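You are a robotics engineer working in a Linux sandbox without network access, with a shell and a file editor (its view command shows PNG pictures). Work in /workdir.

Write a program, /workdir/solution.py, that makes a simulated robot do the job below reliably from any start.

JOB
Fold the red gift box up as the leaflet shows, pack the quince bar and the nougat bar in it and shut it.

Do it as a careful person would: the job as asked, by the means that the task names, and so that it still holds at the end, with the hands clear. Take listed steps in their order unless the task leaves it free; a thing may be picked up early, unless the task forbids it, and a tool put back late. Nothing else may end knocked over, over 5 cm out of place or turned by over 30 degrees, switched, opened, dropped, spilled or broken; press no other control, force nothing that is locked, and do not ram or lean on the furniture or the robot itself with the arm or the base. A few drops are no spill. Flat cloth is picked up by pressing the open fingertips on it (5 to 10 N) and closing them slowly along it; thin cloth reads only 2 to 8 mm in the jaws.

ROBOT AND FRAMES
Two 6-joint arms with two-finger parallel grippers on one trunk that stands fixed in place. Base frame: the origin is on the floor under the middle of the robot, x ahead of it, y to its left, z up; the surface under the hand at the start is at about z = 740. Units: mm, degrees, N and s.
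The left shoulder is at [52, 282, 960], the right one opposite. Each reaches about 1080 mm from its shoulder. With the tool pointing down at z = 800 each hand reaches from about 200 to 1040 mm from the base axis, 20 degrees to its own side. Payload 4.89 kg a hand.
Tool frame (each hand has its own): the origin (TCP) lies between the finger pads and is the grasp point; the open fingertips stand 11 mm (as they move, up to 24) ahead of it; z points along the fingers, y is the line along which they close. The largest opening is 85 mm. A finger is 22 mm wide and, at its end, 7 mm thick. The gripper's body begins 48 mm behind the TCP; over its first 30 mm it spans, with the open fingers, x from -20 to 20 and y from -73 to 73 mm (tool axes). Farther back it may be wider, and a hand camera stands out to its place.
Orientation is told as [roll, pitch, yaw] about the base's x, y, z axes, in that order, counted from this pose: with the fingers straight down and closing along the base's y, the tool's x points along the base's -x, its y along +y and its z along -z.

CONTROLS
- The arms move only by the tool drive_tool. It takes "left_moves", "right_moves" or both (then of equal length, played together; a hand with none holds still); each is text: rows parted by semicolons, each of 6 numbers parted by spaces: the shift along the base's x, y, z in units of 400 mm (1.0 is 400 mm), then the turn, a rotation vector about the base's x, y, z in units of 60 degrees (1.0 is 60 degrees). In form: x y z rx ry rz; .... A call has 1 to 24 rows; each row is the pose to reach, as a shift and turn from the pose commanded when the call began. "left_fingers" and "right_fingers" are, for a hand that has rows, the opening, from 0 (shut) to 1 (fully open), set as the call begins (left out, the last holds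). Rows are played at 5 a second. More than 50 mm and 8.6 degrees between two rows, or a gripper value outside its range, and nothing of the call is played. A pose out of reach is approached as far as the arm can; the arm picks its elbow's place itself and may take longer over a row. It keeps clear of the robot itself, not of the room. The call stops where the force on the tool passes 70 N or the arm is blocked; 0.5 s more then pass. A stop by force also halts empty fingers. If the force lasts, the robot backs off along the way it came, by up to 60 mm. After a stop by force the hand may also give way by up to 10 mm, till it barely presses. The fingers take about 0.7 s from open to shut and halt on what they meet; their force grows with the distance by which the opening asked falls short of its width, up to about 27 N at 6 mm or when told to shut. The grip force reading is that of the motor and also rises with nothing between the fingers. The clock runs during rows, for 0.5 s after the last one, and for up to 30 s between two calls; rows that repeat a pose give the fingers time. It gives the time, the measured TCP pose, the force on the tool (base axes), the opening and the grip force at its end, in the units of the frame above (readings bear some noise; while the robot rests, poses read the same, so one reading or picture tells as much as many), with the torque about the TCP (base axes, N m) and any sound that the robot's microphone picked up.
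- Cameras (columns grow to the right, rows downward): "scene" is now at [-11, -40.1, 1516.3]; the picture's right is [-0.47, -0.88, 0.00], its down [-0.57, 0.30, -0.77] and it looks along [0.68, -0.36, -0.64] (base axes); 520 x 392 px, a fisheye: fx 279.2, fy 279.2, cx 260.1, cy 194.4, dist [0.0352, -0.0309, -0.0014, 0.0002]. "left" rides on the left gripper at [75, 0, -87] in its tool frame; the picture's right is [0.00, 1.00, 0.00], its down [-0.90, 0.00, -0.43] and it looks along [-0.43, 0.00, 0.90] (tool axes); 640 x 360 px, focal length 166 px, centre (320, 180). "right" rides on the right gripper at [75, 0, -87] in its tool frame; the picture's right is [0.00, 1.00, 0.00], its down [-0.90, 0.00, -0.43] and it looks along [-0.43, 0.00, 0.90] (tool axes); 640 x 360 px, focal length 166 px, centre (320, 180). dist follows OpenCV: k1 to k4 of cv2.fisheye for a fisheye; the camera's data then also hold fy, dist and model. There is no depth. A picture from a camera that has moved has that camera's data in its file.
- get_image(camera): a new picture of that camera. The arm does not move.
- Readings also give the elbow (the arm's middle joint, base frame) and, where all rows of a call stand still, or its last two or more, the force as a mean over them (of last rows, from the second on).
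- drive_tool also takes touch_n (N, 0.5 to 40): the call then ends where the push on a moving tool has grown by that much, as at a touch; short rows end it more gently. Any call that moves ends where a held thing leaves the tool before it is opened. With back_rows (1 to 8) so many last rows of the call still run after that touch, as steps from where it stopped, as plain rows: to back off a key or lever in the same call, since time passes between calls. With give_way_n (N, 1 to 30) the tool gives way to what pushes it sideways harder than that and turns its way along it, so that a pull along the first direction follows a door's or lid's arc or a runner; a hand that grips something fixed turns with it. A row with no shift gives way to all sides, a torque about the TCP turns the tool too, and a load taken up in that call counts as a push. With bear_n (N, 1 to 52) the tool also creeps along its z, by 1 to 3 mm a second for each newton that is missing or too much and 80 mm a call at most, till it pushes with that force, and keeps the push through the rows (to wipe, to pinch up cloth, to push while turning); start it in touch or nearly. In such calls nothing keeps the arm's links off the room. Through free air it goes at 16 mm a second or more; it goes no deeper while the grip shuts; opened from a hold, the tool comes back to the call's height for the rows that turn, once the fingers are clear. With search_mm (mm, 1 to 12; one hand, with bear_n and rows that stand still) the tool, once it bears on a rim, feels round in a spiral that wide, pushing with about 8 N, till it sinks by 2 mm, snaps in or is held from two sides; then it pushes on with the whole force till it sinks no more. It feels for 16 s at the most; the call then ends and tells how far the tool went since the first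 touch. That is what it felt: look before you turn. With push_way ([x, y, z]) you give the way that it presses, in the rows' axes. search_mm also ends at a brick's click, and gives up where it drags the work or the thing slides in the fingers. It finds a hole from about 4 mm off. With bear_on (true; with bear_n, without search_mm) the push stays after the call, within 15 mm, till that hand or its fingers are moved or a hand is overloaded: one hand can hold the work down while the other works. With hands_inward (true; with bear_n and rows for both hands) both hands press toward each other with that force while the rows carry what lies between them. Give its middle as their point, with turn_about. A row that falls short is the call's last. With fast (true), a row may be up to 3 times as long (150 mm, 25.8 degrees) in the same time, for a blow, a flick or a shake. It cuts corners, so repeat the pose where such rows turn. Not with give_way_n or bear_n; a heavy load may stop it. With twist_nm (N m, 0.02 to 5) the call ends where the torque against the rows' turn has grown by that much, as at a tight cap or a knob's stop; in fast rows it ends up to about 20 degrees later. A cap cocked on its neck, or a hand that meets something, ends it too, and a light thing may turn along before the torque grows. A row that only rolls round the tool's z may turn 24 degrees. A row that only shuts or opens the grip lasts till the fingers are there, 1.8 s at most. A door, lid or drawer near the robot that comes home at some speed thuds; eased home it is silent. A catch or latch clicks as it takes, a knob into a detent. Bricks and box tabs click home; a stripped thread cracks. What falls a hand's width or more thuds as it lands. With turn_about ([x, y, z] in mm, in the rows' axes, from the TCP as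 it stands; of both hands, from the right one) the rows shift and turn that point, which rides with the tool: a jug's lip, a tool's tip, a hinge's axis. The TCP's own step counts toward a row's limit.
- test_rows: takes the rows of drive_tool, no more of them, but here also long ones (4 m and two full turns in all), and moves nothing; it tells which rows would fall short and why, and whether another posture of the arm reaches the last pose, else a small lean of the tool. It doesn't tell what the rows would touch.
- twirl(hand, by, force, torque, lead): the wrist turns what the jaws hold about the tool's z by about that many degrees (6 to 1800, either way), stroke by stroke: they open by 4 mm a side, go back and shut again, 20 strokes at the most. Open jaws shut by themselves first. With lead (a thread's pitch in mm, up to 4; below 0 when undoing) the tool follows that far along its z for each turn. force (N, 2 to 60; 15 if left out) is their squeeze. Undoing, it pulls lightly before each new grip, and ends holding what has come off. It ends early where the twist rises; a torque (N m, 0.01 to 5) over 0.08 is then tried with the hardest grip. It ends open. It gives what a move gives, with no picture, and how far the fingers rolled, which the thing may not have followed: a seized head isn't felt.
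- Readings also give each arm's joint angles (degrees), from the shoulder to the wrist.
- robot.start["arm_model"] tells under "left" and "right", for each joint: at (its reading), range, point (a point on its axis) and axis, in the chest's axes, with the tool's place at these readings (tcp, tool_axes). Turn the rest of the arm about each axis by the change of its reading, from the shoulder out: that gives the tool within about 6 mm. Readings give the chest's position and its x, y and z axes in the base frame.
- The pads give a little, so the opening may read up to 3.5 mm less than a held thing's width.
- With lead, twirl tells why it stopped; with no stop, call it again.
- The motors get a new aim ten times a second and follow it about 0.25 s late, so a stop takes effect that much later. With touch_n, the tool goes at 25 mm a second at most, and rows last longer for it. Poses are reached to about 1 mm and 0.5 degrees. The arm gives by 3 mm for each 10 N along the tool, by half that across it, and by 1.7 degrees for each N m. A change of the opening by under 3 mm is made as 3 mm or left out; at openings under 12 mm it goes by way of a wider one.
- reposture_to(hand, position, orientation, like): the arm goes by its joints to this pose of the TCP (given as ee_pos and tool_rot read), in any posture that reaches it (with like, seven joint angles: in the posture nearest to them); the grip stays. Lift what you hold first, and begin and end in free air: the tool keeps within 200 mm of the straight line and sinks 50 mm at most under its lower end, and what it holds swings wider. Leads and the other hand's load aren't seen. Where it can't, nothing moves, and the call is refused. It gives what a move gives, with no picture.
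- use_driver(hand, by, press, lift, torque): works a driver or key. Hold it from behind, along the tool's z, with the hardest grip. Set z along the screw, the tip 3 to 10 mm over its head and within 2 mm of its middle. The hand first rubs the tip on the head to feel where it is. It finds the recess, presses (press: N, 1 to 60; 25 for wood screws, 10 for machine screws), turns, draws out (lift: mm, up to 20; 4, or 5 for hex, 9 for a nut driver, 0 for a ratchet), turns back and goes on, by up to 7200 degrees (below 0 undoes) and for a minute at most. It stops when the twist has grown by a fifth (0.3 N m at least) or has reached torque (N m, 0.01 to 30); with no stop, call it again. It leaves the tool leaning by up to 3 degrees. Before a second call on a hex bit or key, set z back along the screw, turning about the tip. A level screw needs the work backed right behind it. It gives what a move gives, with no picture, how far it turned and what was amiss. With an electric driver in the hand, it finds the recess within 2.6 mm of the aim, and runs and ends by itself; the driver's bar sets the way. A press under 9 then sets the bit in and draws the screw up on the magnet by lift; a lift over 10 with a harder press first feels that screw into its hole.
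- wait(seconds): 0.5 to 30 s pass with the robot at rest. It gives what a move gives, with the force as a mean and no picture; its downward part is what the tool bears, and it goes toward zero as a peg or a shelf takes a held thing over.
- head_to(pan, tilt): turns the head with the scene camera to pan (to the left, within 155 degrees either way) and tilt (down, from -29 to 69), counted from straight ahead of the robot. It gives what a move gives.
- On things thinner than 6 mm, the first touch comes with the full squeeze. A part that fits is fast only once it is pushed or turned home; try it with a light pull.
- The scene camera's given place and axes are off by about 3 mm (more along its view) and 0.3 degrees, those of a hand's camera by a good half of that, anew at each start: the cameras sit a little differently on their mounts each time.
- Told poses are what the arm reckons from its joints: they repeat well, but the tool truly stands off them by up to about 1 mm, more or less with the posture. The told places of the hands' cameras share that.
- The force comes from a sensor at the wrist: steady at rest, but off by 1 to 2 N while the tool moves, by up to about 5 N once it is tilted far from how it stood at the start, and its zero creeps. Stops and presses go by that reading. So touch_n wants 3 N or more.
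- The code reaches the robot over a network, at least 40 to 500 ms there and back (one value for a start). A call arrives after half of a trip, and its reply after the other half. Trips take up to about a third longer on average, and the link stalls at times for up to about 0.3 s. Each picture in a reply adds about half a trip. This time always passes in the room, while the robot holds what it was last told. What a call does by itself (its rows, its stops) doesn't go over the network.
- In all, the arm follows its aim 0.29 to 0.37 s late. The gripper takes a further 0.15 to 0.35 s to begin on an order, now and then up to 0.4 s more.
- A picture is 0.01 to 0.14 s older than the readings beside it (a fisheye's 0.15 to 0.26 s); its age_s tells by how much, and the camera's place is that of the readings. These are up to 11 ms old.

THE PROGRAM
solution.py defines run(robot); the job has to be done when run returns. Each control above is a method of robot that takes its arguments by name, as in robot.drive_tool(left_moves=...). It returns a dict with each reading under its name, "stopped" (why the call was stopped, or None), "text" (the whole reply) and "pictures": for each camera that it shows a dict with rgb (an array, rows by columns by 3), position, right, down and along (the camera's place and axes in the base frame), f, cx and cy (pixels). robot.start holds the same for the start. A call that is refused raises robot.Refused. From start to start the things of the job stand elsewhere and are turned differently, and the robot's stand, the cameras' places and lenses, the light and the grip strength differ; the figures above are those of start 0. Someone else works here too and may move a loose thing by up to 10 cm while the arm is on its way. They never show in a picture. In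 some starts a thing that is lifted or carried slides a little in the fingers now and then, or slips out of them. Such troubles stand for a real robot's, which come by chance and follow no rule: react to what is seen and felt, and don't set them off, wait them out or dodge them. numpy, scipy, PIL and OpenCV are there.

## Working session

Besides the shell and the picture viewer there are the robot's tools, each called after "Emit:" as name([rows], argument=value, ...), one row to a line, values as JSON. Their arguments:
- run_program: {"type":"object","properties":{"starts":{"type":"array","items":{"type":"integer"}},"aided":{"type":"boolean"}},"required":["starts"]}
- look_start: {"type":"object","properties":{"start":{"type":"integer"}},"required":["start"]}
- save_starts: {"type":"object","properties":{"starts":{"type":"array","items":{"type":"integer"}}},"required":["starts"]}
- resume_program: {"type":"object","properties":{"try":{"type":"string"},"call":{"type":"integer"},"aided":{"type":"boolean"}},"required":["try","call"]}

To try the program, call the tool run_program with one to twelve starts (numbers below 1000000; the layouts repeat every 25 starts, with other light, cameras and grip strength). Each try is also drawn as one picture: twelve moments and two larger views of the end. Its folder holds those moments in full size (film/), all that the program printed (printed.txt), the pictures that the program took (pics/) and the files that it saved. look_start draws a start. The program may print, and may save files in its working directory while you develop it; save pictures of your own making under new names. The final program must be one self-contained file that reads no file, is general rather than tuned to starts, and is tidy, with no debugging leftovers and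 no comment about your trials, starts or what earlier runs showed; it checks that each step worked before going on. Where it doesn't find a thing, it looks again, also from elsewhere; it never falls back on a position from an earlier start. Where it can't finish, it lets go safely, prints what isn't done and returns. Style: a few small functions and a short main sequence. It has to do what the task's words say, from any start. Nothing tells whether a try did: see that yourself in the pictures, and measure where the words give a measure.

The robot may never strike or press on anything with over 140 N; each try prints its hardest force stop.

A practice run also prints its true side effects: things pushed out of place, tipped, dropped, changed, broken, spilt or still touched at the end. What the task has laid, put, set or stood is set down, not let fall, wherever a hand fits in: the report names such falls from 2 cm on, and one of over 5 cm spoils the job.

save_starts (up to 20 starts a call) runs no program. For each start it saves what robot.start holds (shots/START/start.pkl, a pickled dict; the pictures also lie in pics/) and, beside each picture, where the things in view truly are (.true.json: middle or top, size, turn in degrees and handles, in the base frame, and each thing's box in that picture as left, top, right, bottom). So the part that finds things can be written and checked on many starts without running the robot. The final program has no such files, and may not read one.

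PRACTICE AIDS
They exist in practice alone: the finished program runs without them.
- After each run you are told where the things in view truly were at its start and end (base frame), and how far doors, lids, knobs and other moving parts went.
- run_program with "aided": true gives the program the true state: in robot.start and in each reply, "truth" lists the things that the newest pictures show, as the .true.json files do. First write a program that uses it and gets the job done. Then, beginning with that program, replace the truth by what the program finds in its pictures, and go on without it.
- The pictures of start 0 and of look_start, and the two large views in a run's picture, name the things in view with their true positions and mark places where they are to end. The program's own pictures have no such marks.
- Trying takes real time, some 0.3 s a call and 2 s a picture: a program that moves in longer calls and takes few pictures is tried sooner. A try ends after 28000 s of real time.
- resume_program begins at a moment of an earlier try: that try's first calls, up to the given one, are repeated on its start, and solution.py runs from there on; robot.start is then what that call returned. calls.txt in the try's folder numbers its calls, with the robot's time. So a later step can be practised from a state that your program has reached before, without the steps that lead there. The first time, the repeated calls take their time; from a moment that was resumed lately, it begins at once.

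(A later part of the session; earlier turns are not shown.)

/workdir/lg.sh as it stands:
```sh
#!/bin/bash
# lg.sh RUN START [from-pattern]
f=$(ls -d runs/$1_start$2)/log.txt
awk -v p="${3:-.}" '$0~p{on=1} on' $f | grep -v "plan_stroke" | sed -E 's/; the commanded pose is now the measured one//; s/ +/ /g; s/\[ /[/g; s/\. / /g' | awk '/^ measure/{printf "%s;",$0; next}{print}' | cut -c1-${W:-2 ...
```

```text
Trying to raise the back wall: the back wall does not come up.
Trying to raise the back wall: the back wall does not come up.
Trying to raise the back wall: the back wall does not come up.
Trying to raise the back wall: the back wall does not come up.
Not done: raise the back wall, crease the back wall, crease the front wall, fold the right ears in, fold the left ears in, lock the left side wall, lock the right side wall, place the box for packing, pack the quince bar, pack the nougat bar, fold the tuck flap, fold the left wing, fold the right wing, place the box for shutting, shut the lid

start 55: the program ran to its end; ended at 948 s after 493 calls; force stops 0; side effects: none; picture: runs/041_start55/film.png
truly, at the start (base frame, mm): red gift box middle [775.0, 216.0, 741.0], turned -46.0 degrees; quince bar middle [749.0, -221.0, 757.0], turned -17.0 degrees; red gift box inside top [778.0, 219.0, 742.0], turned -46.0 degrees; nougat bar middle [778.0, -142.0, 756.0], turned -24.0 degrees; sweets board middle [763.0, -181.0, 744.0], turned -20.0 degrees; red gift box left inner wall middle [647.0, 349.0, 741.0], turned to 0.0 degrees (shut 90.0, open 0.0); red gift box left wall top middle [669.0, 326.0, 741.0], turned to 0.0 degrees (shut 90.0, open 0.0); red gift box left outer wall middle [691.0, 303.0, 741.0], turned to -0.0 degrees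 (shut 90.0, open 0.0); red gift box left back ear middle [757.0, 356.0, 741.0], turned to 0.0 degrees (shut 90.0, open 0.0); red gift box left front ear middle [636.0, 239.0, 741.0], turned to -0.0 degrees (shut 90.0, open 0.0); red gift box right front ear middle [793.0, 76.0, 741.0], turned to -0.0 degrees (shut 90.0, open 0.0); red gift box left lid wing middle [826.0, 412.0, 741.0], turned to 0.0 degrees (shut 90.0, open 0.0); red gift box back wall middle [837.0, 276.0, 741.0], turned to -0.0 degrees (shut 90.0, open 0.0); red gift box front wall middle [714.0, 157.0, 741.0], turned to 0.0 degrees (shut 90.0, open 0.0); red gift box lid middle [898.0, 335.0, 741.0], turned to 0.0 degrees (shut 90.0, open 0.0); red gift box right inner wall middle [904.0, 83.0, 741.0], turned to 0.0 degrees (shut 90.0, open 0.0)
truly, at the end (base frame, mm): red gift box right wall top middle [746.0, 112.0, 801.0], turned to 90.6 degrees (shut 90.0, open 0.0); red gift box left wall top middle [680.0, 277.0, 801.0], turned to 87.3 degrees (shut 90.0, open 0.0); red gift box right lid wing middle [743.0, 118.0, 776.0], turned to 90.8 degrees (shut 90.0, open 0.0); red gift box left lid wing middle [681.0, 271.0, 776.0], turned to 88.9 degrees (shut 90.0, open 0.0); red gift box right outer wall middle [747.0, 110.0, 771.0], turned to 89.6 degrees (shut 90.0, open 0.0); red gift box left outer wall middle [679.0, 279.0, 771.0], turned to 89.6 degrees (shut 90.0, open 0.0); red gift box left inner wall middle [681.0, 274.0, 772.0], turned to 92.6 degrees (shut 90.0, open 0.0); red gift box right inner wall middle [745.0, 114.0, 771.0], turned to 89.4 degrees (shut 90.0, open 0.0); red gift box lid middle [713.0, 194.0, 799.0], turned to 91.0 degrees (shut 90.0, open 0.0); red gift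 box front wall middle [660.0, 173.0, 771.0], turned to 89.2 degrees (shut 90.0, open 0.0); sweets board middle [763.0, -181.0, 744.0], turned -20.0 degrees
truly, parts that move: red gift box left inner wall turns from 90 (shut) to 0 (open) degrees: 0 at the start, 0 to 106.9 on the way, 92.6 at the end; red gift box left wall top turns from 90 (shut) to 0 (open) degrees: 0 at the start, 0 to 103.6 on the way, 87.3 at the end; red gift box left outer wall turns from 90 (shut) to 0 (open) degrees: -0 at the start, -0 to 90.4 on the way, 89.6 at the end; red gift box left back ear turns from 90 (shut) to 0 (open) degrees: 0 at the start, -10.4 to 164.9 on the way, 89.5 at the end; red gift box left front ear turns from 90 (shut) to 0 (open) degrees: -0 at the start, -6.5 to 164.3 on the way, 89.5 at the end; red gift box right front ear turns from 90 (shut) to 0 (open) degrees: -0 at the start, -6.7 to 164.7 on the way, 89.5 at the end; red gift box left lid wing turns from 90 (shut) to 0 (open) degrees: 0 at the start, 0 to 172 on the way, 88.9 at the end; red gift box back wall turns from 90 (shut) to 0 (open) degrees: -0 at the start, -1.9 to 147.6 on the way, 91.2 at the end
Trying to raise the back wall: the back wall does not come up.
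Trying to raise the back wall: the blank does not follow the fingers.
The box is folded, packed and shut.

start 58: the program ran to its end; ended at 737 s after 387 calls; force stops 1, the hardest at 70 N; side effects: none; picture: runs/041_start58/film.png
truly, at the start (base frame, mm): red gift box middle [692.0, 79.0, 741.0], turned -53.0 degrees; quince bar middle [536.0, -91.0, 757.0], turned 37.0 degrees; red gift box inside top [696.0, 82.0, 742.0], turned -53.0 degrees; nougat bar middle [489.0, -21.0, 756.0], turned 30.0 degrees; red gift box left inner wall middle [582.0, 228.0, 741.0], turned to -0.0 degrees (shut 90.0, open 0.0); red gift box left lid wing middle [768.0, 267.0, 741.0], turned to 0.0 degrees (shut 90.0, open 0.0); red gift box left back ear middle [693.0, 221.0, 741.0], turned to 0.0 degrees (shut 90.0, open 0.0); red gift box left wall top middle [601.0, 202.0, 741.0], turned to -0.0 degrees (shut 90.0, open 0.0); gift box leaflet middle [963.0, -256.0, 873.0], turned -144.0 degrees; red gift box left outer wall middle [620.0, 176.0, 741.0], turned to -0.0 degrees (shut 90.0, open 0.0); red gift box right front ear middle [692.0, -62.0, 741.0], turned to -0.0 degrees (shut 90.0, open 0.0); red gift box right inner wall middle [803.0, -69.0, 741.0], turned to 0.0 degrees (shut 90.0, open 0.0); red gift box right wall top middle [784.0, -44.0, 741.0], turned to 0.0 degrees (shut 90.0, open 0.0); red gift box lid middle [830.0, 181.0, 741.0], turned to 0.0 degrees (shut 90.0, open 0.0); red gift box back wall middle [762.0, 131.0, 741.0], turned to -0.0 degrees (shut 90.0, open 0.0); red gift box left front ear middle [557.0, 120.0, 741.0], turned to -0.0 degrees (shut 90.0, open 0.0)
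truly, at the end (base frame, mm): red gift box right wall top middle [721.0, 96.0, 801.0], turned to 90.6 degrees (shut 90.0, open 0.0); red gift box left wall top middle [670.0, 266.0, 801.0], turned to 89.1 degrees (shut 90.0, open 0.0); red gift box right lid wing middle [718.0, 103.0, 776.0], turned to 93.5 degrees (shut 90.0, open 0.0); red gift box left lid wing middle [671.0, 260.0, 776.0], turned to 88.5 degrees (shut 90.0, open 0.0); red gift box right outer wall middle [721.0, 94.0, 771.0], turned to 89.6 degrees (shut 90.0, open 0.0); red gift box right inner wall middle [720.0, 98.0, 771.0], turned to 89.4 degrees (shut 90.0, open 0.0); red gift box left outer wall middle [670.0, 268.0, 771.0], turned to 89.6 degrees (shut 90.0, open 0.0); red gift box left inner wall middle [671.0, 263.0, 772.0], turned to 90.8 degrees (shut 90.0, open 0.0); red gift box lid middle [695.0, 181.0, 799.0], turned to 90.9 degrees (shut 90.0, open 0.0); red gift box front wall middle [641.0, 165.0, 771.0], turned to 89.2 degrees (shut 90.0, open 0.0); sweets board middle [512.0, -56.0, 744.0], turned 34.0 degrees
truly, parts that move: red gift box left inner wall turns from 90 (shut) to 0 (open) degrees: -0 at the start, -0 to 108.2 on the way, 90.8 at the end; red gift box left lid wing turns from 90 (shut) to 0 (open) degrees: 0 at the start, 0 to 172 on the way, 88.5 at the end; red gift box left back ear turns from 90 (shut) to 0 (open) degrees: 0 at the start, -6.2 to 162.6 on the way, 89.5 at the end; red gift box left wall top turns from 90 (shut) to 0 (open) degrees: -0 at the start, -0 to 97.4 on the way, 89.1 at the end; red gift box left outer wall turns from 90 (shut) to 0 (open) degrees: -0 at the start, -0.2 to 90.4 on the way, 89.6 at the end; red gift box right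 front ear turns from 90 (shut) to 0 (open) degrees: -0 at the start, -11.6 to 165.3 on the way, 89.5 at the end; red gift box right inner wall turns from 90 (shut) to 0 (open) degrees: 0 at the start, 0 to 107.9 on the way, 89.4 at the end; red gift box right wall top turns from 90 (shut) to 0 (open) degrees: 0 at the start, 0 to 103.4 on the way, 90.6 at the end
Trying to lock the right side wall: stopped in row 1 (left hand): the force on the tool passed its limit at 70 N (the readings are from after the stop); the commanded pose is now the measured one.
The box is folded, packed and shut.

start 59: the program ran to its end; ended at 94 s after 41 calls; force stops 0; side effects: none; picture: runs/041_start59/film.png
truly, at the start (base frame, mm): red gift box middle [820.0, 145.0, 741.0], turned -12.0 degrees; quince bar middle [545.0, -23.0, 757.0], turned 114.0 degrees; red gift box inside top [821.0, 149.0, 742.0], turned -12.0 degrees; nougat bar middle [467.0, -53.0, 756.0], turned 107.0 degrees; red gift box left lid wing middle [754.0, 336.0, 741.0], turned to 0.0 degrees (shut 90.0, open 0.0); red gift box left back ear middle [727.0, 251.0, 741.0], turned to 0.0 degrees (shut 90.0, open 0.0); red gift box left inner wall middle [639.0, 184.0, 741.0], turned to 0.0 degrees (shut 90.0, open 0.0); sweets board middle [506.0, -38.0, 744.0], turned 111.0 degrees; red gift box left wall top middle [670.0, 177.0, 741.0], turned to 0.0 degrees (shut 90.0, open 0.0); red gift box left outer wall middle [702.0, 171.0, 741.0], turned to -0.0 degrees (shut 90.0, open 0.0); red gift box left front ear middle [692.0, 86.0, 741.0], turned to -0.0 degrees (shut 90.0, open 0.0); red gift box front wall middle [802.0, 62.0, 741.0], turned to 0.0 degrees (shut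 90.0, open 0.0); red gift box lid middle [856.0, 312.0, 741.0], turned to 0.0 degrees (shut 90.0, open 0.0); red gift box back wall middle [838.0, 230.0, 741.0], turned to -0.0 degrees (shut 90.0, open 0.0); red gift box tuck flap middle [873.0, 392.0, 741.0], turned to -0.0 degrees (shut 90.0, open 0.0); red gift box right front ear middle [913.0, 39.0, 741.0], turned to -0.0 degrees (shut 90.0, open 0.0)
truly, at the end (base frame, mm): red gift box middle [758.0, 158.0, 741.0], turned -29.0 degrees; quince bar middle [545.0, -23.0, 757.0], turned 114.0 degrees; red gift box inside top [760.0, 161.0, 742.0], turned -29.0 degrees; nougat bar middle [467.0, -53.0, 756.0], turned 107.0 degrees; red gift box left front ear middle [618.0, 139.0, 741.0], turned to 0.0 degrees (shut 90.0, open 0.0); red gift box left back ear middle [700.0, 286.0, 741.0], turned to 0.0 degrees (shut 90.0, open 0.0); red gift box left lid wing middle [750.0, 359.0, 741.0], turned to 0.0 degrees (shut 90.0, open 0.0); red gift box front wall middle [716.0, 83.0, 741.0], turned to 0.0 degrees (shut 90.0, open 0.0); red gift box left wall top middle [624.0, 232.0, 741.0], turned to 0.2 degrees (shut 90.0, open 0.0); red gift box left inner wall middle [596.0, 248.0, 741.0], turned to -0.0 degrees (shut 90.0, open 0.0); red gift box left outer wall middle [652.0, 216.0, 741.0], turned to -0.0 degrees (shut 90.0, open 0.0); sweets board middle [506.0, -38.0, 744.0], turned 111.0 degrees; red gift box lid middle [841.0, 307.0, 741.0], turned to 0.0 degrees (shut 90.0, open 0.0); red gift box back wall middle [800.0, 233.0, 741.0], turned to -0.0 degrees (shut 90.0, open 0.0); red gift box right front ear middle [815.0, 29.0, 741.0], turned to 0.0 degrees (shut 90.0, open 0.0); red gift box tuck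 flap middle [881.0, 378.0, 741.0], turned to 0.0 degrees (shut 90.0, open 0.0)
truly, parts that move: red gift box left lid wing turns from 90 (shut) to 0 (open) degrees: 0 at the start, 0 to 0 on the way, 0 at the end; red gift box left back ear turns from 90 (shut) to 0 (open) degrees: 0 at the start, 0 to 0 on the way, 0 at the end; red gift box left inner wall turns from 90 (shut) to 0 (open) degrees: 0 at the start, 0 to 0 on the way, -0 at the end; red gift box left wall top turns from 90 (shut) to 0 (open) degrees: 0 at the start, 0 to 0.2 on the way, 0.2 at the end; red gift box left outer wall turns from 90 (shut) to 0 (open) degrees: -0 at the start, -0 to -0 on the way, -0 at the end; red gift box left front ear turns from 90 (shut) to 0 (open) degrees: -0 at the start, -0 to -0 on the way, 0 at the end; red gift box front wall turns from 90 (shut) to 0 (open) degrees: 0 at the start, 0 to 0 on the way, 0 at the end; red gift box lid turns from 90 (shut) to 0 (open) degrees: 0 at the start, 0 to 0 on the way, 0 at the end
Trying to raise the back wall: the hands cannot slide the blank to the edge of the table.
Trying to raise the back wall: the hands cannot slide the blank to the edge of the table.
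Trying to raise the back wall: the hands cannot slide the blank to the edge of the table.
Trying to raise the back wall: the hands cannot slide the blank to the edge of the table.
Trying to raise the back wall: the hands cannot slide the blank to the edge of the table.
Not done: raise the back wall, crease the back wall, crease the front wall, fold the right ears in, fold the left ears in, lock the left side wall, lock the right side wall, place the box for packing, pack the quince bar, pack the nougat bar, fold the tuck flap, fold the left wing, fold the right wing, place the box for shutting, shut the lid

start 61: the program ran to its end; ended at 221 s after 107 calls; force stops 2, the hardest at 150 N; side effects: none; picture: runs/041_start61/film.png
truly, at the start (base frame, mm): red gift box middle [703.0, 223.0, 741.0], turned -128.0 degrees; quince bar middle [506.0, -113.0, 757.0], turned 9.0 degrees; red gift box inside top [706.0, 220.0, 742.0], turned -128.0 degrees; nougat bar middle [497.0, -29.0, 756.0], turned 2.0 degrees; sweets board middle [502.0, -71.0, 744.0], turned 6.0 degrees; red gift box left front ear middle [707.0, 364.0, 741.0], turned to -0.0 degrees (shut 90.0, open 0.0); red gift box front wall middle [636.0, 276.0, 741.0], turned to 0.0 degrees (shut 90.0, open 0.0); red gift box left outer wall middle [778.0, 318.0, 741.0], turned to -0.0 degrees (shut 90.0, open 0.0); red gift box right lid wing middle [773.0, 33.0, 741.0], turned to 0.0 degrees (shut 90.0, open 0.0); red gift box left wall top middle [798.0, 343.0, 741.0], turned to 0.0 degrees (shut 90.0, open 0.0); red gift box left inner wall middle [818.0, 368.0, 741.0], turned to 0.0 degrees (shut 90.0, open 0.0); red gift box right inner wall middle [588.0, 77.0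, 741.0], turned to 0.0 degrees (shut 90.0, open 0.0); red gift box right back ear middle [699.0, 82.0, 741.0], turned to 0.0 degrees (shut 90.0, open 0.0); red gift box right front ear middle [567.0, 186.0, 741.0], turned to -0.0 degrees (shut 90.0, open 0.0); red gift box right wall top middle [608.0, 102.0, 741.0], turned to 0.0 degrees (shut 90.0, open 0.0); red gift box left back ear middle [839.0, 259.0, 741.0], turned to 0.0 degrees (shut 90.0, open 0.0)
truly, at the end (base frame, mm): red gift box middle [619.0, 295.0, 741.0], turned -122.0 degrees; quince bar middle [506.0, -113.0, 757.0], turned 9.0 degrees; red gift box inside top [622.0, 293.0, 742.0], turned -122.0 degrees; nougat bar middle [497.0, -29.0, 756.0], turned 2.0 degrees; red gift box right wall top middle [537.0, 165.0, 741.0], turned to 0.7 degrees (shut 90.0, open 0.0); red gift box right outer wall middle [555.0, 192.0, 741.0], turned to -0.0 degrees (shut 90.0, open 0.0); red gift box right inner wall middle [520.0, 138.0, 742.0], turned to 0.7 degrees (shut 90.0, open 0.0); red gift box right back ear middle [615.0, 164.0, 768.0], turned to -5.9 degrees (shut 90.0, open 0.0); red gift box right lid wing middle [637.0, 159.0, 853.0], turned to 0.0 degrees (shut 90.0, open 0.0); red gift box right front ear middle [493.0, 240.0, 722.0], turned to 3.9 degrees (shut 90.0, open 0.0); red gift box back wall middle [673.0, 261.0, 770.0], turned to 74.6 degrees (shut 90.0, open 0.0); red gift box lid middle [693.0, 249.0, 852.0], turned to -0.6 degrees (shut 90.0, open 0.0); red gift box front wall middle [554.0, 336.0, 720.0], turned to -44.4 degrees (shut 90.0, open 0.0); red gift box tuck flap middle [712.0, 237.0, 930.0], turned to 0.0 degrees (shut 90.0, open 0.0); red gift box left front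 ear middle [614.0, 431.0, 721.0], turned to 0.5 degrees (shut 90.0, open 0.0); sweets board middle [502.0, -71.0, 744.0], turned 6.0 degrees
truly, parts that move: red gift box left front ear turns from 90 (shut) to 0 (open) degrees: -0 at the start, -0.1 to 0.6 on the way, 0.5 at the end; red gift box front wall turns from 90 (shut) to 0 (open) degrees: 0 at the start, -86.5 to 0 on the way, -44.4 at the end; red gift box left outer wall turns from 90 (shut) to 0 (open) degrees: -0 at the start, -0 to 0.5 on the way, 0.4 at the end; red gift box right lid wing turns from 90 (shut) to 0 (open) degrees: 0 at the start, 0 to 0 on the way, 0 at the end; red gift box left wall top turns from 90 (shut) to 0 (open) degrees: 0 at the start, -0.4 to 0.1 on the way, -0.4 at the end; red gift box left inner wall turns from 90 (shut) to 0 (open) degrees: 0 at the start, -0.3 to 0.1 on the way, -0.3 at the end; red gift box right inner wall turns from 90 (shut) to 0 (open) degrees: 0 at the start, 0 to 1.2 on the way, 0.7 at the end; red gift box right back ear turns from 90 (shut) to 0 (open) degrees: 0 at the start, -20 to 0 on the way, -5.9 at the end
Trying to crease the front wall: a pose was out of reach.
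Trying to crease the front wall: stopped in row 5 (right hand): the force on the tool passed its limit at 86 N (the readings are from after the stop); the commanded pose is now the measured one.
Trying to crease the front wall: a pose was out of reach.
Trying to crease the front wall: stopped in row 6 (right hand): the force on the tool passed its limit at 150 N (the readings are from after the stop); the commanded pose is now the measured one.
Trying to crease the front wall: a pose was out of reach.
Not done: crease the front wall, fold the right ears in, fold the left ears in, lock the left side wall, lock the right side wall, place the box for packing, pack the quince bar, pack the nougat bar, fold the tuck flap, fold the left wing, fold the right wing, place the box for shutting, shut the lid

start 64: the program ran to its end; ended at 885 s after 443 calls; force stops 0; side effects: none; picture: runs/041_start64/film.png
truly, at the start (base frame, mm): red gift box middle [780.0, 149.0, 741.0], turned 63.0 degrees; quince bar middle [588.0, -153.0, 757.0], turned 147.0 degrees; red gift box inside top [776.0, 151.0, 742.0], turned 63.0 degrees; nougat bar middle [539.0, -221.0, 756.0], turned 140.0 degrees; red gift box tuck flap middle [554.0, 262.0, 741.0], turned to -0.0 degrees (shut 90.0, open 0.0); sweets board middle [564.0, -187.0, 744.0], turned 144.0 degrees; red gift box lid middle [627.0, 226.0, 741.0], turned to -0.0 degrees (shut 90.0, open 0.0); red gift box right lid wing middle [673.0, 320.0, 741.0], turned to 0.0 degrees (shut 90.0, open 0.0); red gift box left lid wing middle [579.0, 132.0, 741.0], turned to 0.0 degrees (shut 90.0, open 0.0); red gift box back wall middle [703.0, 188.0, 741.0], turned to -0.0 degrees (shut 90.0, open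 0.0); red gift box right back ear middle [755.0, 288.0, 741.0], turned to 0.0 degrees (shut 90.0, open 0.0); red gift box left back ear middle [654.0, 86.0, 741.0], turned to 0.0 degrees (shut 90.0, open 0.0); red gift box left inner wall middle [697.0, -17.0, 741.0], turned to 0.0 degrees (shut 90.0, open 0.0); red gift box left wall top middle [711.0, 12.0, 741.0], turned to 0.0 degrees (shut 90.0, open 0.0); red gift box right outer wall middle [834.0, 257.0, 741.0], turned to -0.0 degrees (shut 90.0, open 0.0); red gift box left outer wall middle [726.0, 41.0, 741.0], turned to -0.0 degrees (shut 90.0, open 0.0)
truly, at the end (base frame, mm): red gift box middle [685.0, 173.0, 741.0], turned -74.0 degrees; red gift box right wall top middle [710.0, 88.0, 801.0], turned to 90.1 degrees (shut 90.0, open 0.0); red gift box left wall top middle [660.0, 258.0, 801.0], turned to 88.9 degrees (shut 90.0, open 0.0); red gift box right lid wing middle [707.0, 94.0, 786.0], turned to 91.8 degrees (shut 90.0, open 0.0); red gift box left lid wing middle [660.0, 252.0, 786.0], turned to 88.4 degrees (shut 90.0, open 0.0); red gift box tuck flap middle [634.0, 158.0, 788.0], turned to 94.5 degrees (shut 90.0, open 0.0); red gift box right outer wall middle [711.0, 86.0, 771.0], turned to 89.6 degrees (shut 90.0, open 0.0); red gift box left outer wall middle [659.0, 260.0, 771.0], turned to 89.6 degrees (shut 90.0, open 0.0); red gift box lid middle [687.0, 174.0, 808.0], turned to 83.9 degrees (shut 90.0, open 0.0); red gift box front wall middle [631.0, 157.0, 771.0], turned to 89.4 degrees (shut 90.0, open 0.0); sweets board middle [564.0, -187.0, 744.0], turned 144.0 degrees
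truly, parts that move: red gift box tuck flap turns from 90 (shut) to 0 (open) degrees: -0 at the start, -0 to 116.7 on the way, 94.5 at the end; red gift box lid turns from 90 (shut) to 0 (open) degrees: -0 at the start, -2.8 to 88 on the way, 83.9 at the end; red gift box right lid wing turns from 90 (shut) to 0 (open) degrees: 0 at the start, -0.2 to 172 on the way, 91.8 at the end; red gift box left lid wing turns from 90 (shut) to 0 (open) degrees: 0 at the start, 0 to 172 on the way, 88.4 at the end; red gift box back wall turns from 90 (shut) to 0 (open) degrees: -0 at the start, -1.2 to 147.2 on the way, 89 at the end; red gift box right back ear turns from 90 (shut) to 0 (open) degrees: 0 at the start, -22.6 to 161.5 on the way, 89.5 at the end; red gift box left back ear turns from 90 (shut) to 0 (open) degrees: 0 at the start, -9.6 to 162 on the way, 89.5 at the end; red gift box left inner wall turns from 90 (shut) to 0 (open) degrees: 0 at the start, 0 to 103.1 on the way, 91 at the end
Trying to shut the lid: the lid does not stay shut.
Trying to shut the lid: the lid does not stay shut.
Trying to shut the lid: the lid does not stay shut.
Trying to shut the lid: the lid does not stay shut.
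Trying to shut the lid: the lid does not stay shut.
Not done: shut the lid

start 68: the program ran to its end; ended at 848 s after 376 calls; force stops 0; side effects: none; picture: runs/041_start68/film.png
truly, at the start (base frame, mm): red gift box middle [803.0, 122.0, 741.0], turned -137.0 degrees; quince bar middle [624.0, -208.0, 757.0], turned 7.0 degrees; red gift box inside top [806.0, 119.0, 742.0], turned -137.0 degrees; nougat bar middle [618.0, -125.0, 756.0], turned 0.0 degrees; red gift box left front ear middle [828.0, 261.0, 741.0], turned to -0.0 degrees (shut 90.0, open 0.0); red gift box front wall middle [745.0, 185.0, 741.0], turned to 0.0 degrees (shut 90.0, open 0.0); sweets board middle [621.0, -167.0, 744.0], turned 4.0 degrees; red gift box left outer wall middle [892.0, 204.0, 741.0], turned to -0.0 degrees (shut 90.0, open 0.0); red gift box left wall top middle [915.0, 226.0, 741.0], turned to 0.0 degrees (shut 90.0, open 0.0); red gift box left inner wall middle [939.0, 248.0, 741.0], turned to 0.0 degrees (shut 90.0, open 0.0); red gift box right front ear middle [663.0, 107.0, 741.0], turned to -0.0 degrees (shut 90.0, open 0.0); red gift box left back ear middle [943.0, 137.0, 741.0], turned to 0.0 degrees (shut 90.0, open 0.0); red gift box right inner wall middle [668.0, -4.0, 741.0], turned to 0.0 degrees (shut 90.0, open 0.0); red gift box right outer wall middle [715.0, 39.0, 741.0], turned to -0.0 degrees (shut 90.0, open 0.0); red gift box back wall middle [862.0, 59.0, 741.0], turned to -0.0 degrees (shut 90.0, open 0.0); red gift box right wall top middle [691.0, 17.0, 741.0], turned to 0.0 degrees (shut 90.0, open 0.0)
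truly, at the end (base frame, mm): red gift box right wall top middle [742.0, 28.0, 801.0], turned to 90.7 degrees (shut 90.0, open 0.0); red gift box left wall top middle [668.0, 189.0, 801.0], turned to 87.7 degrees (shut 90.0, open 0.0); red gift box right lid wing middle [739.0, 34.0, 776.0], turned to 92.1 degrees (shut 90.0, open 0.0); red gift box left lid wing middle [669.0, 184.0, 776.0], turned to 88.6 degrees (shut 90.0, open 0.0); red gift box right outer wall middle [743.0, 26.0, 771.0], turned to 89.6 degrees (shut 90.0, open 0.0); red gift box right inner wall middle [741.0, 31.0, 771.0], turned to 89.3 degrees (shut 90.0, open 0.0); red gift box left outer wall middle [667.0, 191.0, 771.0], turned to 89.6 degrees (shut 90.0, open 0.0); red gift box left inner wall middle [669.0, 187.0, 772.0], turned to 92.0 degrees (shut 90.0, open 0.0); red gift box lid middle [705.0, 109.0, 799.0], turned to 90.9 degrees (shut 90.0, open 0.0); red gift box front wall middle [654.0, 85.0, 771.0], turned to 89.2 degrees (shut 90.0, open 0.0); sweets board middle [621.0, -167.0, 744.0], turned 4.0 degrees
truly, parts that move: red gift box left front ear turns from 90 (shut) to 0 (open) degrees: -0 at the start, -11.1 to 164.8 on the way, 89.5 at the end; red gift box front wall turns from 90 (shut) to 0 (open) degrees: 0 at the start, -8.3 to 146.2 on the way, 89.2 at the end; red gift box left outer wall turns from 90 (shut) to 0 (open) degrees: -0 at the start, -0 to 90.4 on the way, 89.6 at the end; red gift box left wall top turns from 90 (shut) to 0 (open) degrees: 0 at the start, 0 to 94.1 on the way, 87.7 at the end; red gift box left inner wall turns from 90 (shut) to 0 (open) degrees: 0 at the start, 0 to 102.2 on the way, 92 at the end; red gift box right front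 ear turns from 90 (shut) to 0 (open) degrees: -0 at the start, -11.1 to 165.3 on the way, 89.5 at the end; red gift box left back ear turns from 90 (shut) to 0 (open) degrees: 0 at the start, -0.5 to 162.2 on the way, 89.5 at the end; red gift box right inner wall turns from 90 (shut) to 0 (open) degrees: 0 at the start, -0.1 to 107.3 on the way, 89.3 at the end
The box is folded, packed and shut.

start 69: the program ran to its end; ended at 716 s after 374 calls; force stops 0; side effects: none; picture: runs/041_start69/film.png
truly, at the start (base frame, mm): red gift box middle [722.0, 109.0, 741.0], turned 150.0 degrees; quince bar middle [466.0, -120.0, 757.0], turned 126.0 degrees; red gift box inside top [720.0, 105.0, 742.0], turned 150.0 degrees; nougat bar middle [396.0, -165.0, 756.0], turned 119.0 degrees; red gift box right front ear middle [666.0, 238.0, 741.0], turned to -0.0 degrees (shut 90.0, open 0.0); red gift box front wall middle [765.0, 183.0, 741.0], turned to 0.0 degrees (shut 90.0, open 0.0); red gift box right outer wall middle [617.0, 169.0, 741.0], turned to -0.0 degrees (shut 90.0, open 0.0); red gift box right wall top middle [589.0, 185.0, 741.0], turned to -0.0 degrees (shut 90.0, open 0.0); red gift box right inner wall middle [562.0, 201.0, 741.0], turned to -0.0 degrees (shut 90.0, open 0.0); red gift box tuck flap middle [596.0, -111.0, 741.0], turned to -0.0 degrees (shut 90.0, open 0.0); sweets board middle [431.0, -143.0, 744.0], turned 123.0 degrees; red gift box left front ear middle [862.0, 125.0, 741.0], turned to -0.0 degrees (shut 90.0, open 0.0); red gift box right back ear middle [582.0, 92.0, 741.0], turned to 0.0 degrees (shut 90.0, open 0.0); red gift box lid middle [637.0, -40.0, 741.0], turned to 0.0 degrees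 (shut 90.0, open 0.0); red gift box right lid wing middle [545.0, 11.0, 741.0], turned to 0.0 degrees (shut 90.0, open 0.0); red gift box back wall middle [679.0, 34.0, 741.0], turned to -0.0 degrees (shut 90.0, open 0.0)
truly, at the end (base frame, mm): red gift box left wall top middle [645.0, 245.0, 801.0], turned to 91.9 degrees (shut 90.0, open 0.0); red gift box right wall top middle [680.0, 71.0, 801.0], turned to 88.0 degrees (shut 90.0, open 0.0); red gift box left lid wing middle [646.0, 239.0, 776.0], turned to 89.0 degrees (shut 90.0, open 0.0); red gift box right lid wing middle [678.0, 78.0, 776.0], turned to 91.8 degrees (shut 90.0, open 0.0); red gift box left outer wall middle [645.0, 247.0, 771.0], turned to 89.6 degrees (shut 90.0, open 0.0); red gift box left inner wall middle [646.0, 242.0, 771.0], turned to 87.4 degrees (shut 90.0, open 0.0); red gift box right outer wall middle [681.0, 69.0, 771.0], turned to 89.6 degrees (shut 90.0, open 0.0); red gift box right inner wall middle [680.0, 74.0, 772.0], turned to 91.3 degrees (shut 90.0, open 0.0); red gift box lid middle [663.0, 158.0, 799.0], turned to 91.0 degrees (shut 90.0, open 0.0); red gift box front wall middle [607.0, 147.0, 771.0], turned to 89.3 degrees (shut 90.0, open 0.0); sweets board middle [431.0, -143.0, 744.0], turned 123.0 degrees
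truly, parts that move: red gift box right front ear turns from 90 (shut) to 0 (open) degrees: -0 at the start, -11.6 to 164.4 on the way, 89.5 at the end; red gift box front wall turns from 90 (shut) to 0 (open) degrees: 0 at the start, -5.9 to 146.5 on the way, 89.3 at the end; red gift box right outer wall turns from 90 (shut) to 0 (open) degrees: -0 at the start, -0 to 90.5 on the way, 89.6 at the end; red gift box right wall top turns from 90 (shut) to 0 (open) degrees: -0 at the start, -0.2 to 103.1 on the way, 88 at the end; red gift box right inner wall turns from 90 (shut) to 0 (open) degrees: -0 at the start, -0.4 to 97.8 on the way, 91.3 at the end; red gift box tuck flap turns from 90 (shut) to 0 (open) degrees: -0 at the start, -0.1 to 115.7 on the way, 88.6 at the end; red gift box left front ear turns from 90 (shut) to 0 (open) degrees: -0 at the start, -11.6 to 167 on the way, 89.5 at the end; red gift box right back ear turns from 90 (shut) to 0 (open) degrees: 0 at the start, -19.4 to 162.4 on the way, 89.5 at the end
Trying to pack the quince bar: the quince bar is not in the hand.
The box is folded, packed and shut.
```

```bash
cd /workdir; for s in 54 61; do echo "== $s"; W=190 ./lg.sh 041 $s | head -24; done; echo == 59; W=150 ./lg.sh 041 59 | head -12; grep plan_stroke runs/041_start59/log.txt
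```

```text
== 54
#0 find the things call 0
#1 raise the back wall call 3
 t20 at [801 239 -172.] moved 7 q0.35 err [-0.1 -0.3 -0.3] 
 plan_station [676.6 243.6 -135.2]
 t26 at [802 237 -173.] moved 3 q0.21 err [-0.9 2.5 -0.2] 
 t42 at [722 241 -148.] moved 3 q0.33 err [-0.5 0.6 -0.2] 
 t48 at [724 241 -149.] moved 3 q0.23 err [-2.5 1.8 -0.2] 
 t62 at [684 247 -135.] moved 8 q0.32 err [-0.9 1.3 -0.1] 
 >> 100.3 stopped in row 2 (left hand): the held thing left the tool
 t109 at [678 282 -125.] moved 47 q0.15 err [-1.9 1.3 0.7] bw=28 rbe=41
 t112 at [678 282 -125.] moved 1 q0.15 err [-2.1 1.3 0.5] 
 measure ('back', 28);TROUBLE Trouble('the back wall does not come up') call 50
#1 raise the back wall call 52
 t120 at [679 282 -125.] moved 1 q0.25 err [-2.1 1.8 0.4] 
 measure ('back', 28); t124 at [679 281 -125.] moved 1 q0.16 err [-1.2 2.4 0.2] 
 plan_station [678 244.6 -135.1]
 t130 at [677 283 -125.] moved 3 q0.14 err [-2.3 -0.4 0.6] 
 t144 at [679 237 -136.] moved 8 q0.20 err [-0.5 -4.2 0.4] 
 t151 at [681 238 -136.] moved 2 q0.14 err [-2.1 -3.7 0.1] 
 t165 at [679 245 -135.] moved 1 q0.20 err [-0.6 -4.4 0.2] bw=28 rbe=40
 t214 at [686 242 -137.] moved 8 q0.05 err [-2.3 -7.2 -1.4] bw=22 fw=15 rbe=28
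 measure ('back', 0);TROUBLE Trouble('the back wall does not come up') call 98
#1 raise the back wall call 100
 t221 at [690 237 -134.] moved 10 q0.14 err [-2.2 -0.4 1 ] 
== 61
#0 find the things call 0
#1 raise the back wall call 3
 t18 at [703 223 -128.] moved 6 q0.43 err [0.3 -0 0 ] 
 plan_station [617.9 249.4 -135 ]
 t25 at [703 223 -128.] moved 1 q0.27 err [-0.3 0.3 0.1] 
 t40 at [628 251 -137.] moved 11 q0.39 err [-0.6 -1 0.2] 
 t46 at [628 251 -137.] moved 1 q0.28 err [-0.6 -0.5 0.2] 
 t59 at [620 252 -135.] moved 4 q0.39 err [0.6 -0.5 0.1] 
 >> 95.7 stopped in row 2 (left hand): the held thing left the tool
 t104 at [617 258 -134.] moved 7 q0.25 err [0.3 -1.7 0.4] 
 measure ('back', 54);#2 crease the back wall call 46
 t107 at [617 258 -134.] moved 0 q0.34 err [0.5 -1.5 0.2] 
 measure ('back', 54); t151 at [617 258 -134.] moved 0 q0.29 err [-0.6 -0.7 -0.2] 
 measure ('back', 86);#3 crease the front wall call 66
 >> 160.0 left hand out of reach, approached as far as the arm can: row 7 (row 7: the arm would meet the robot's body; short by 9.0 mm and 2.0 degrees)
TROUBLE Trouble('a pose was out of reach') call 69
 >> 164.1 left hand out of reach, approached as far as the arm can: row 1 (row 1: the arm would meet the robot's body; short by 15.0 mm and 0.0 degrees)
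#3 crease the front wall call 71
 t166 at [618 259 -135.] moved 2 q0.22 err [-0.8 -0.1 0.2] bw=86 rbe=-8
 measure ('front', -2); >> 170.3 stopped in row 5 (right hand): the force on the tool passed its limit at 86 N (the readings are from after the stop)
TROUBLE Trouble('stopped in row 5 (right hand): the force on the tool passed its limit at 86 N (the readings are from after the stop)') call 76
#3 crease the front wall call 78
 t181 at [622 265 -132.] moved 12 q0.23 err [-0.8 0.8 0.1] lbe=-8
 measure ('front', 10); >> 189.9 left hand out of reach, approached as far as the arm can: row 7 (row 7: the arm would meet the robot's body; short by 11.0 mm and 3.0 degrees)
== 59
#0 find the things call 0
#1 raise the back wall call 3
 t20 at [821 145 -12.] moved 7 q0.37 err [0.6 -0.1 -0.2] 
 plan_station [689.4 250.4 -135.2]
 t32 at [819 145 -13.] moved 2 q0.22 err [-0.5 -0.4 -0.6] 
 t51 at [757 157 -29.] moved 4 q0.37 err [-0 -1.1 -0.4] 
TROUBLE Trouble('the hands cannot slide the blank to the edge of the table') call 19
#1 raise the back wall call 21
 t60 at [758 157 -29.] moved 0 q0.37 err [0.2 -1 -0.4] 
 plan_station [691.7 253.1 -135.2]
TROUBLE Trouble('the hands cannot slide the blank to the edge of the table') call 24
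#1 raise the back wall call 26
   plan_stroke [754. 157. -29.] front lid
```

```bash
cd /workdir && echo == 64; W=190 ./lg.sh 041 64 '#9' | head -32; echo == 58; W=170 ./lg.sh 041 58 '#7' | head -8;  echo == 55; W=120 ./lg.sh 041 55 | head -16
```

```text
== 64
#9 pack the quince bar call 221
 t459 at [680 166 -126.] moved 2 q0.36 err [0.1 0.9 -0.5] bw=89 fw=90 liw=91 low=90 lwt=89 rfe=90 riw=90 row=90 rwt=90
 see_bar quince bar [589.8 -152.8 -32.2] [([588.0, -153.0, 757.0], 147.0, 0)] w 85.2
 see_bar quince bar [696.6 188.5 -36.2] [([695.0, 188.0, 824.0], 143.0, 0)] w 40.0
 >> 483.3 the right forearm leant on something, up to 26 N
 see_bar quince bar [698.2 187.2 -37.6] [([695.0, 188.0, 751.0], 144.0, 0)] w 46.4
#10 pack the nougat bar call 240
 t489 at [696 197 -93.] moved 107 q0.39 err [0.2 -0.5 0.4] bw=89 fw=90 liw=91 low=90 lwt=89 riw=90 row=90 rwt=90 tf=6
 t493 at [698 197 -94.] moved 4 q0.39 err [0.3 0.9 -0.9] 
 see_bar nougat bar [540.5 -220.8 -39.1] [([539.0, -221.0, 756.0], 140.0, 0)] w 85.2
 see_bar nougat bar [697.1 168 -2.4] [([696.0, 166.0, 824.0], 176.0, 0)] w 35.2
 see_bar nougat bar [716.8 167 -7.1] [([697.0, 167.0, 768.0], 176.0, 0)] w 42.4
#11 fold the tuck flap call 263
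 t526 at [698 196 -94.] moved 1 q0.39 err [0.8 1 -0.6] 
 plan_bench [697.9 196.2 -93.6] 31
 measure share 0.0;#12 fold the left wing call 278
 plan_bench [697.9 196.2 -93.6] 80
 measure share 0.0;#13 fold the right wing call 284
 t577 at [705 195 -90.] moved 12 q0.37 err [1 1.1 -0.2] bw=90 fw=90 liw=91 llw=92 low=90 lwt=89 riw=90 row=90 rwt=90 tf=59
 plan_bench [705.1 195 -100.2] 46
 t593 at [708 196 -102.] moved 6 q0.37 err [1 0.9 -1.1] bw=90 fw=90 liw=91 llw=87 low=90 lwt=89 riw=90 row=90 rwt=90 tf=59
 measure share 0.0;#14 place the box for shutting call 307
 plan_bench [682.7 170.9 -72.1] 36
 t622 at [685 172 -73.] moved 4 q0.36 err [0.7 1 -0.2] bw=89 fw=90 liw=91 llw=87 low=90 lwt=89 riw=90 rlw=92 row=90 rwt=90 tf=58
#15 shut the lid call 318
 t635 at [687 173 -74.] moved 4 q0.37 err [0.9 0.4 -0.2] 
 t676 at [686 173 -74.] moved 1 q0.37 err [1.3 -0 0.2] bw=89 fw=90 liw=91 llw=88 low=90 lwt=89 l=84 rlw=92 row=90 rwt=90 tf=95
 measure share 0.16;TROUBLE Trouble('the lid does not stay shut') call 341
#15 shut the lid call 343
 t683 at [686 173 -74.] moved 0 q0.37 err [1.5 0 0.2] fw=90 llw=88 low=90 lwt=89 l=84 rlw=92 row=90 rwt=90 tf=95
 t726 at [686 173 -74.] moved 0 q0.36 err [0.5 0.1 0.3] 
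 measure share 0.16;TROUBLE Trouble('the lid does not stay shut') call 366
== 58
#7 lock the right side wall call 186
 t391 at [719 208 -76.] moved 2 q0.40 err [-1.2 2.2 -0.2] fw=90 lbe=90 lfe=90 liw=91 low=90 lwt=89 rbe=88 rfe=89
 plan_bench [743.8 232.7 -126.2] -20
 t407 at [745 233 -126.] moved 2 q0.39 err [-1.9 0.9 0.3] fw=90 liw=91 low=90 lwt=89 rbe=88 rfe=89
 measure ('back', 88); t416 held q0.31 err [-1.3 0.1 0.3] bw=87 fw=90 liw=91 low=90 lwt=89 rbe=88 rfe=89
 >> 436.6 stopped in row 1 (left hand): the force on the tool passed its limit at 70 N (the readings are from after the stop)
TROUBLE Trouble('stopped in row 1 (left hand): the force on the tool passed its limit at 70 N (the readings are from after the stop)') call 218
#7 lock the right side wall call 220
== 55
#0 find the things call 0
#1 raise the back wall call 3
 t20 at [773 217 -46.] moved 10 q0.36 err [-2.3 -0.6 -0 ] 
 plan_station [657 139.8 -90.5]
 t27 at [775 216 -45.] moved 3 q0.21 err [-0.6 0 0.7] 
 t42 at [703 157 -82.] moved 13 q0.32 err [-0.8 -2.4 0.1] 
 t48 at [705 157 -81.] moved 2 q0.22 err [-0.4 -0.6 0.6] 
 t61 at [662 141 -92.] moved 6 q0.30 err [-0.5 -3.1 -0.1] 
 t67 at [664 140 -91.] moved 3 q0.22 err [-0.1 -1 0.4] 
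 t80 at [656 142 -90.] moved 2 q0.31 err [-0.7 -2.9 -0 ] 
 t126 at [628 165 -80.] moved 48 q0.17 err [-1.2 -2.1 -0.1] rbe=10
 t130 at [628 164 -80.] moved 1 q0.14 err [-0.5 -1.6 0.1] 
 measure ('back', 0);TROUBLE Trouble('the back wall does not come up') call 60
#1 raise the back wall call 62
 t137 at [628 164 -80.] moved 1 q0.25 err [-0.4 -2.3 0.1] 
 measure ('back', 0); t141 at [627 165 -80.] moved 1 q0.30 err [-1.2 -2.5 -0.1] 
```

```bash
cd /workdir && sed -n 24,42p runs/041_start54/calls.txt | tr '\n' ';'; echo; sed -n 67,78p runs/041_start61/calls.txt | tr '\n' ';'; echo; W=200 ./lg.sh 041 61 | tail -9; grep -h "leant\|TROUBLE\|plan_bench.* -[0-9]*$\|reach" runs/041_start{51,53,55,58,68,69}/log.txt | cut -c1-170; ls runs/041_start61/film
```

```text
24 58.2 s drive_tool;25 59.6 s drive_tool;26 62.8 s drive_tool;27 63.0 s get_image;28 63.2 s get_image;29 69.0 s drive_tool;30 72.5 s drive_tool;31 73.9 s drive_tool;32 76.8 s drive_tool;33 79.4 s drive_tool;34 82.2 s drive_tool;35 87.1 s drive_tool;36 92.0 s drive_tool;37 95.6 s drive_tool;38 99.2 s drive_tool;39 100.3 s drive_tool;40 101.4 s drive_tool;41 104.0 s drive_tool;42 107.0 s drive_tool;
67 155.7 s drive_tool;68 157.2 s drive_tool;69 160.0 s drive_tool;70 163.2 s drive_tool;71 164.1 s drive_tool;72 166.4 s drive_tool;73 166.5 s get_image;74 166.6 s get_image;75 166.8 s get_image;76 170.3 s drive_tool;77 177.0 s drive_tool;78 180.2 s drive_tool;
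 t195 at [622 266 -132.] moved 1 q0.16 err [-1.5 0.7 -0.3] bw=78 fw=-45 rbe=-8
 measure ('front', 10); >> 199.6 stopped in row 6 (right hand): the force on the tool passed its limit at 150 N (the readings are from after the stop)
TROUBLE Trouble('stopped in row 6 (right hand): the force on the tool passed its limit at 150 N (the readings are from after the stop)') call 92
#3 crease the front wall call 94
 t206 at [619 296 -122.] moved 43 q0.19 err [-1.2 0.3 -0.2] lbe=-8 rfe=3
 t209 at [619 296 -122.] moved 0 q0.19 err [-1 0.3 0.2] rfe=3
 measure ('front', 10); >> 217.6 left hand out of reach, approached as far as the arm can: row 6 (row 6: the arm would meet the robot's body; short by 5.0 mm and 1.0 degrees)
TROUBLE Trouble('a pose was out of reach') call 105
 >> 221.3 left hand out of reach, approached as far as the arm can: row 2 (row 2: the arm would meet the robot's body; short by 13.0 mm and 0.0 degrees)
   >> 502.4 the right forearm leant on something, up to 7 N
   >> 503.9 the right forearm leant on something, up to 38 N
   >> 506.4 the right forearm leant on something, up to 10 N
   >> 507.9 the right forearm leant on something, up to 6 N
TROUBLE Trouble('the back wall does not come up') call 60
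TROUBLE Trouble('the blank does not follow the fingers') call 168
   >> 199.6 left hand out of reach, approached as far as the arm can: row 8 (row 8: the arm would meet the other arm; short by 9.0 mm and 0.0 degrees)
   >> 201.1 left hand out of reach, approached as far as the arm can: row 1 (row 1: the arm would meet the other arm; short by 9.0 mm and 0.0 degrees)
   plan_bench [ 743.8  232.7 -126.2] -20
TROUBLE Trouble('stopped in row 1 (left hand): the force on the tool passed its limit at 70 N (the readings are from after the stop); the commanded pose is now the measur
TROUBLE Trouble('the quince bar is not in the hand') call 255
   >> 534.4 the right forearm leant on something, up to 7 N
00_0s.png
01_25s.png
02_46s.png
03_65s.png
04_88s.png
05_105s.png
06_116s.png
07_144s.png
08_160s.png
09_182s.png
10_207s.png
11_221s.png
```

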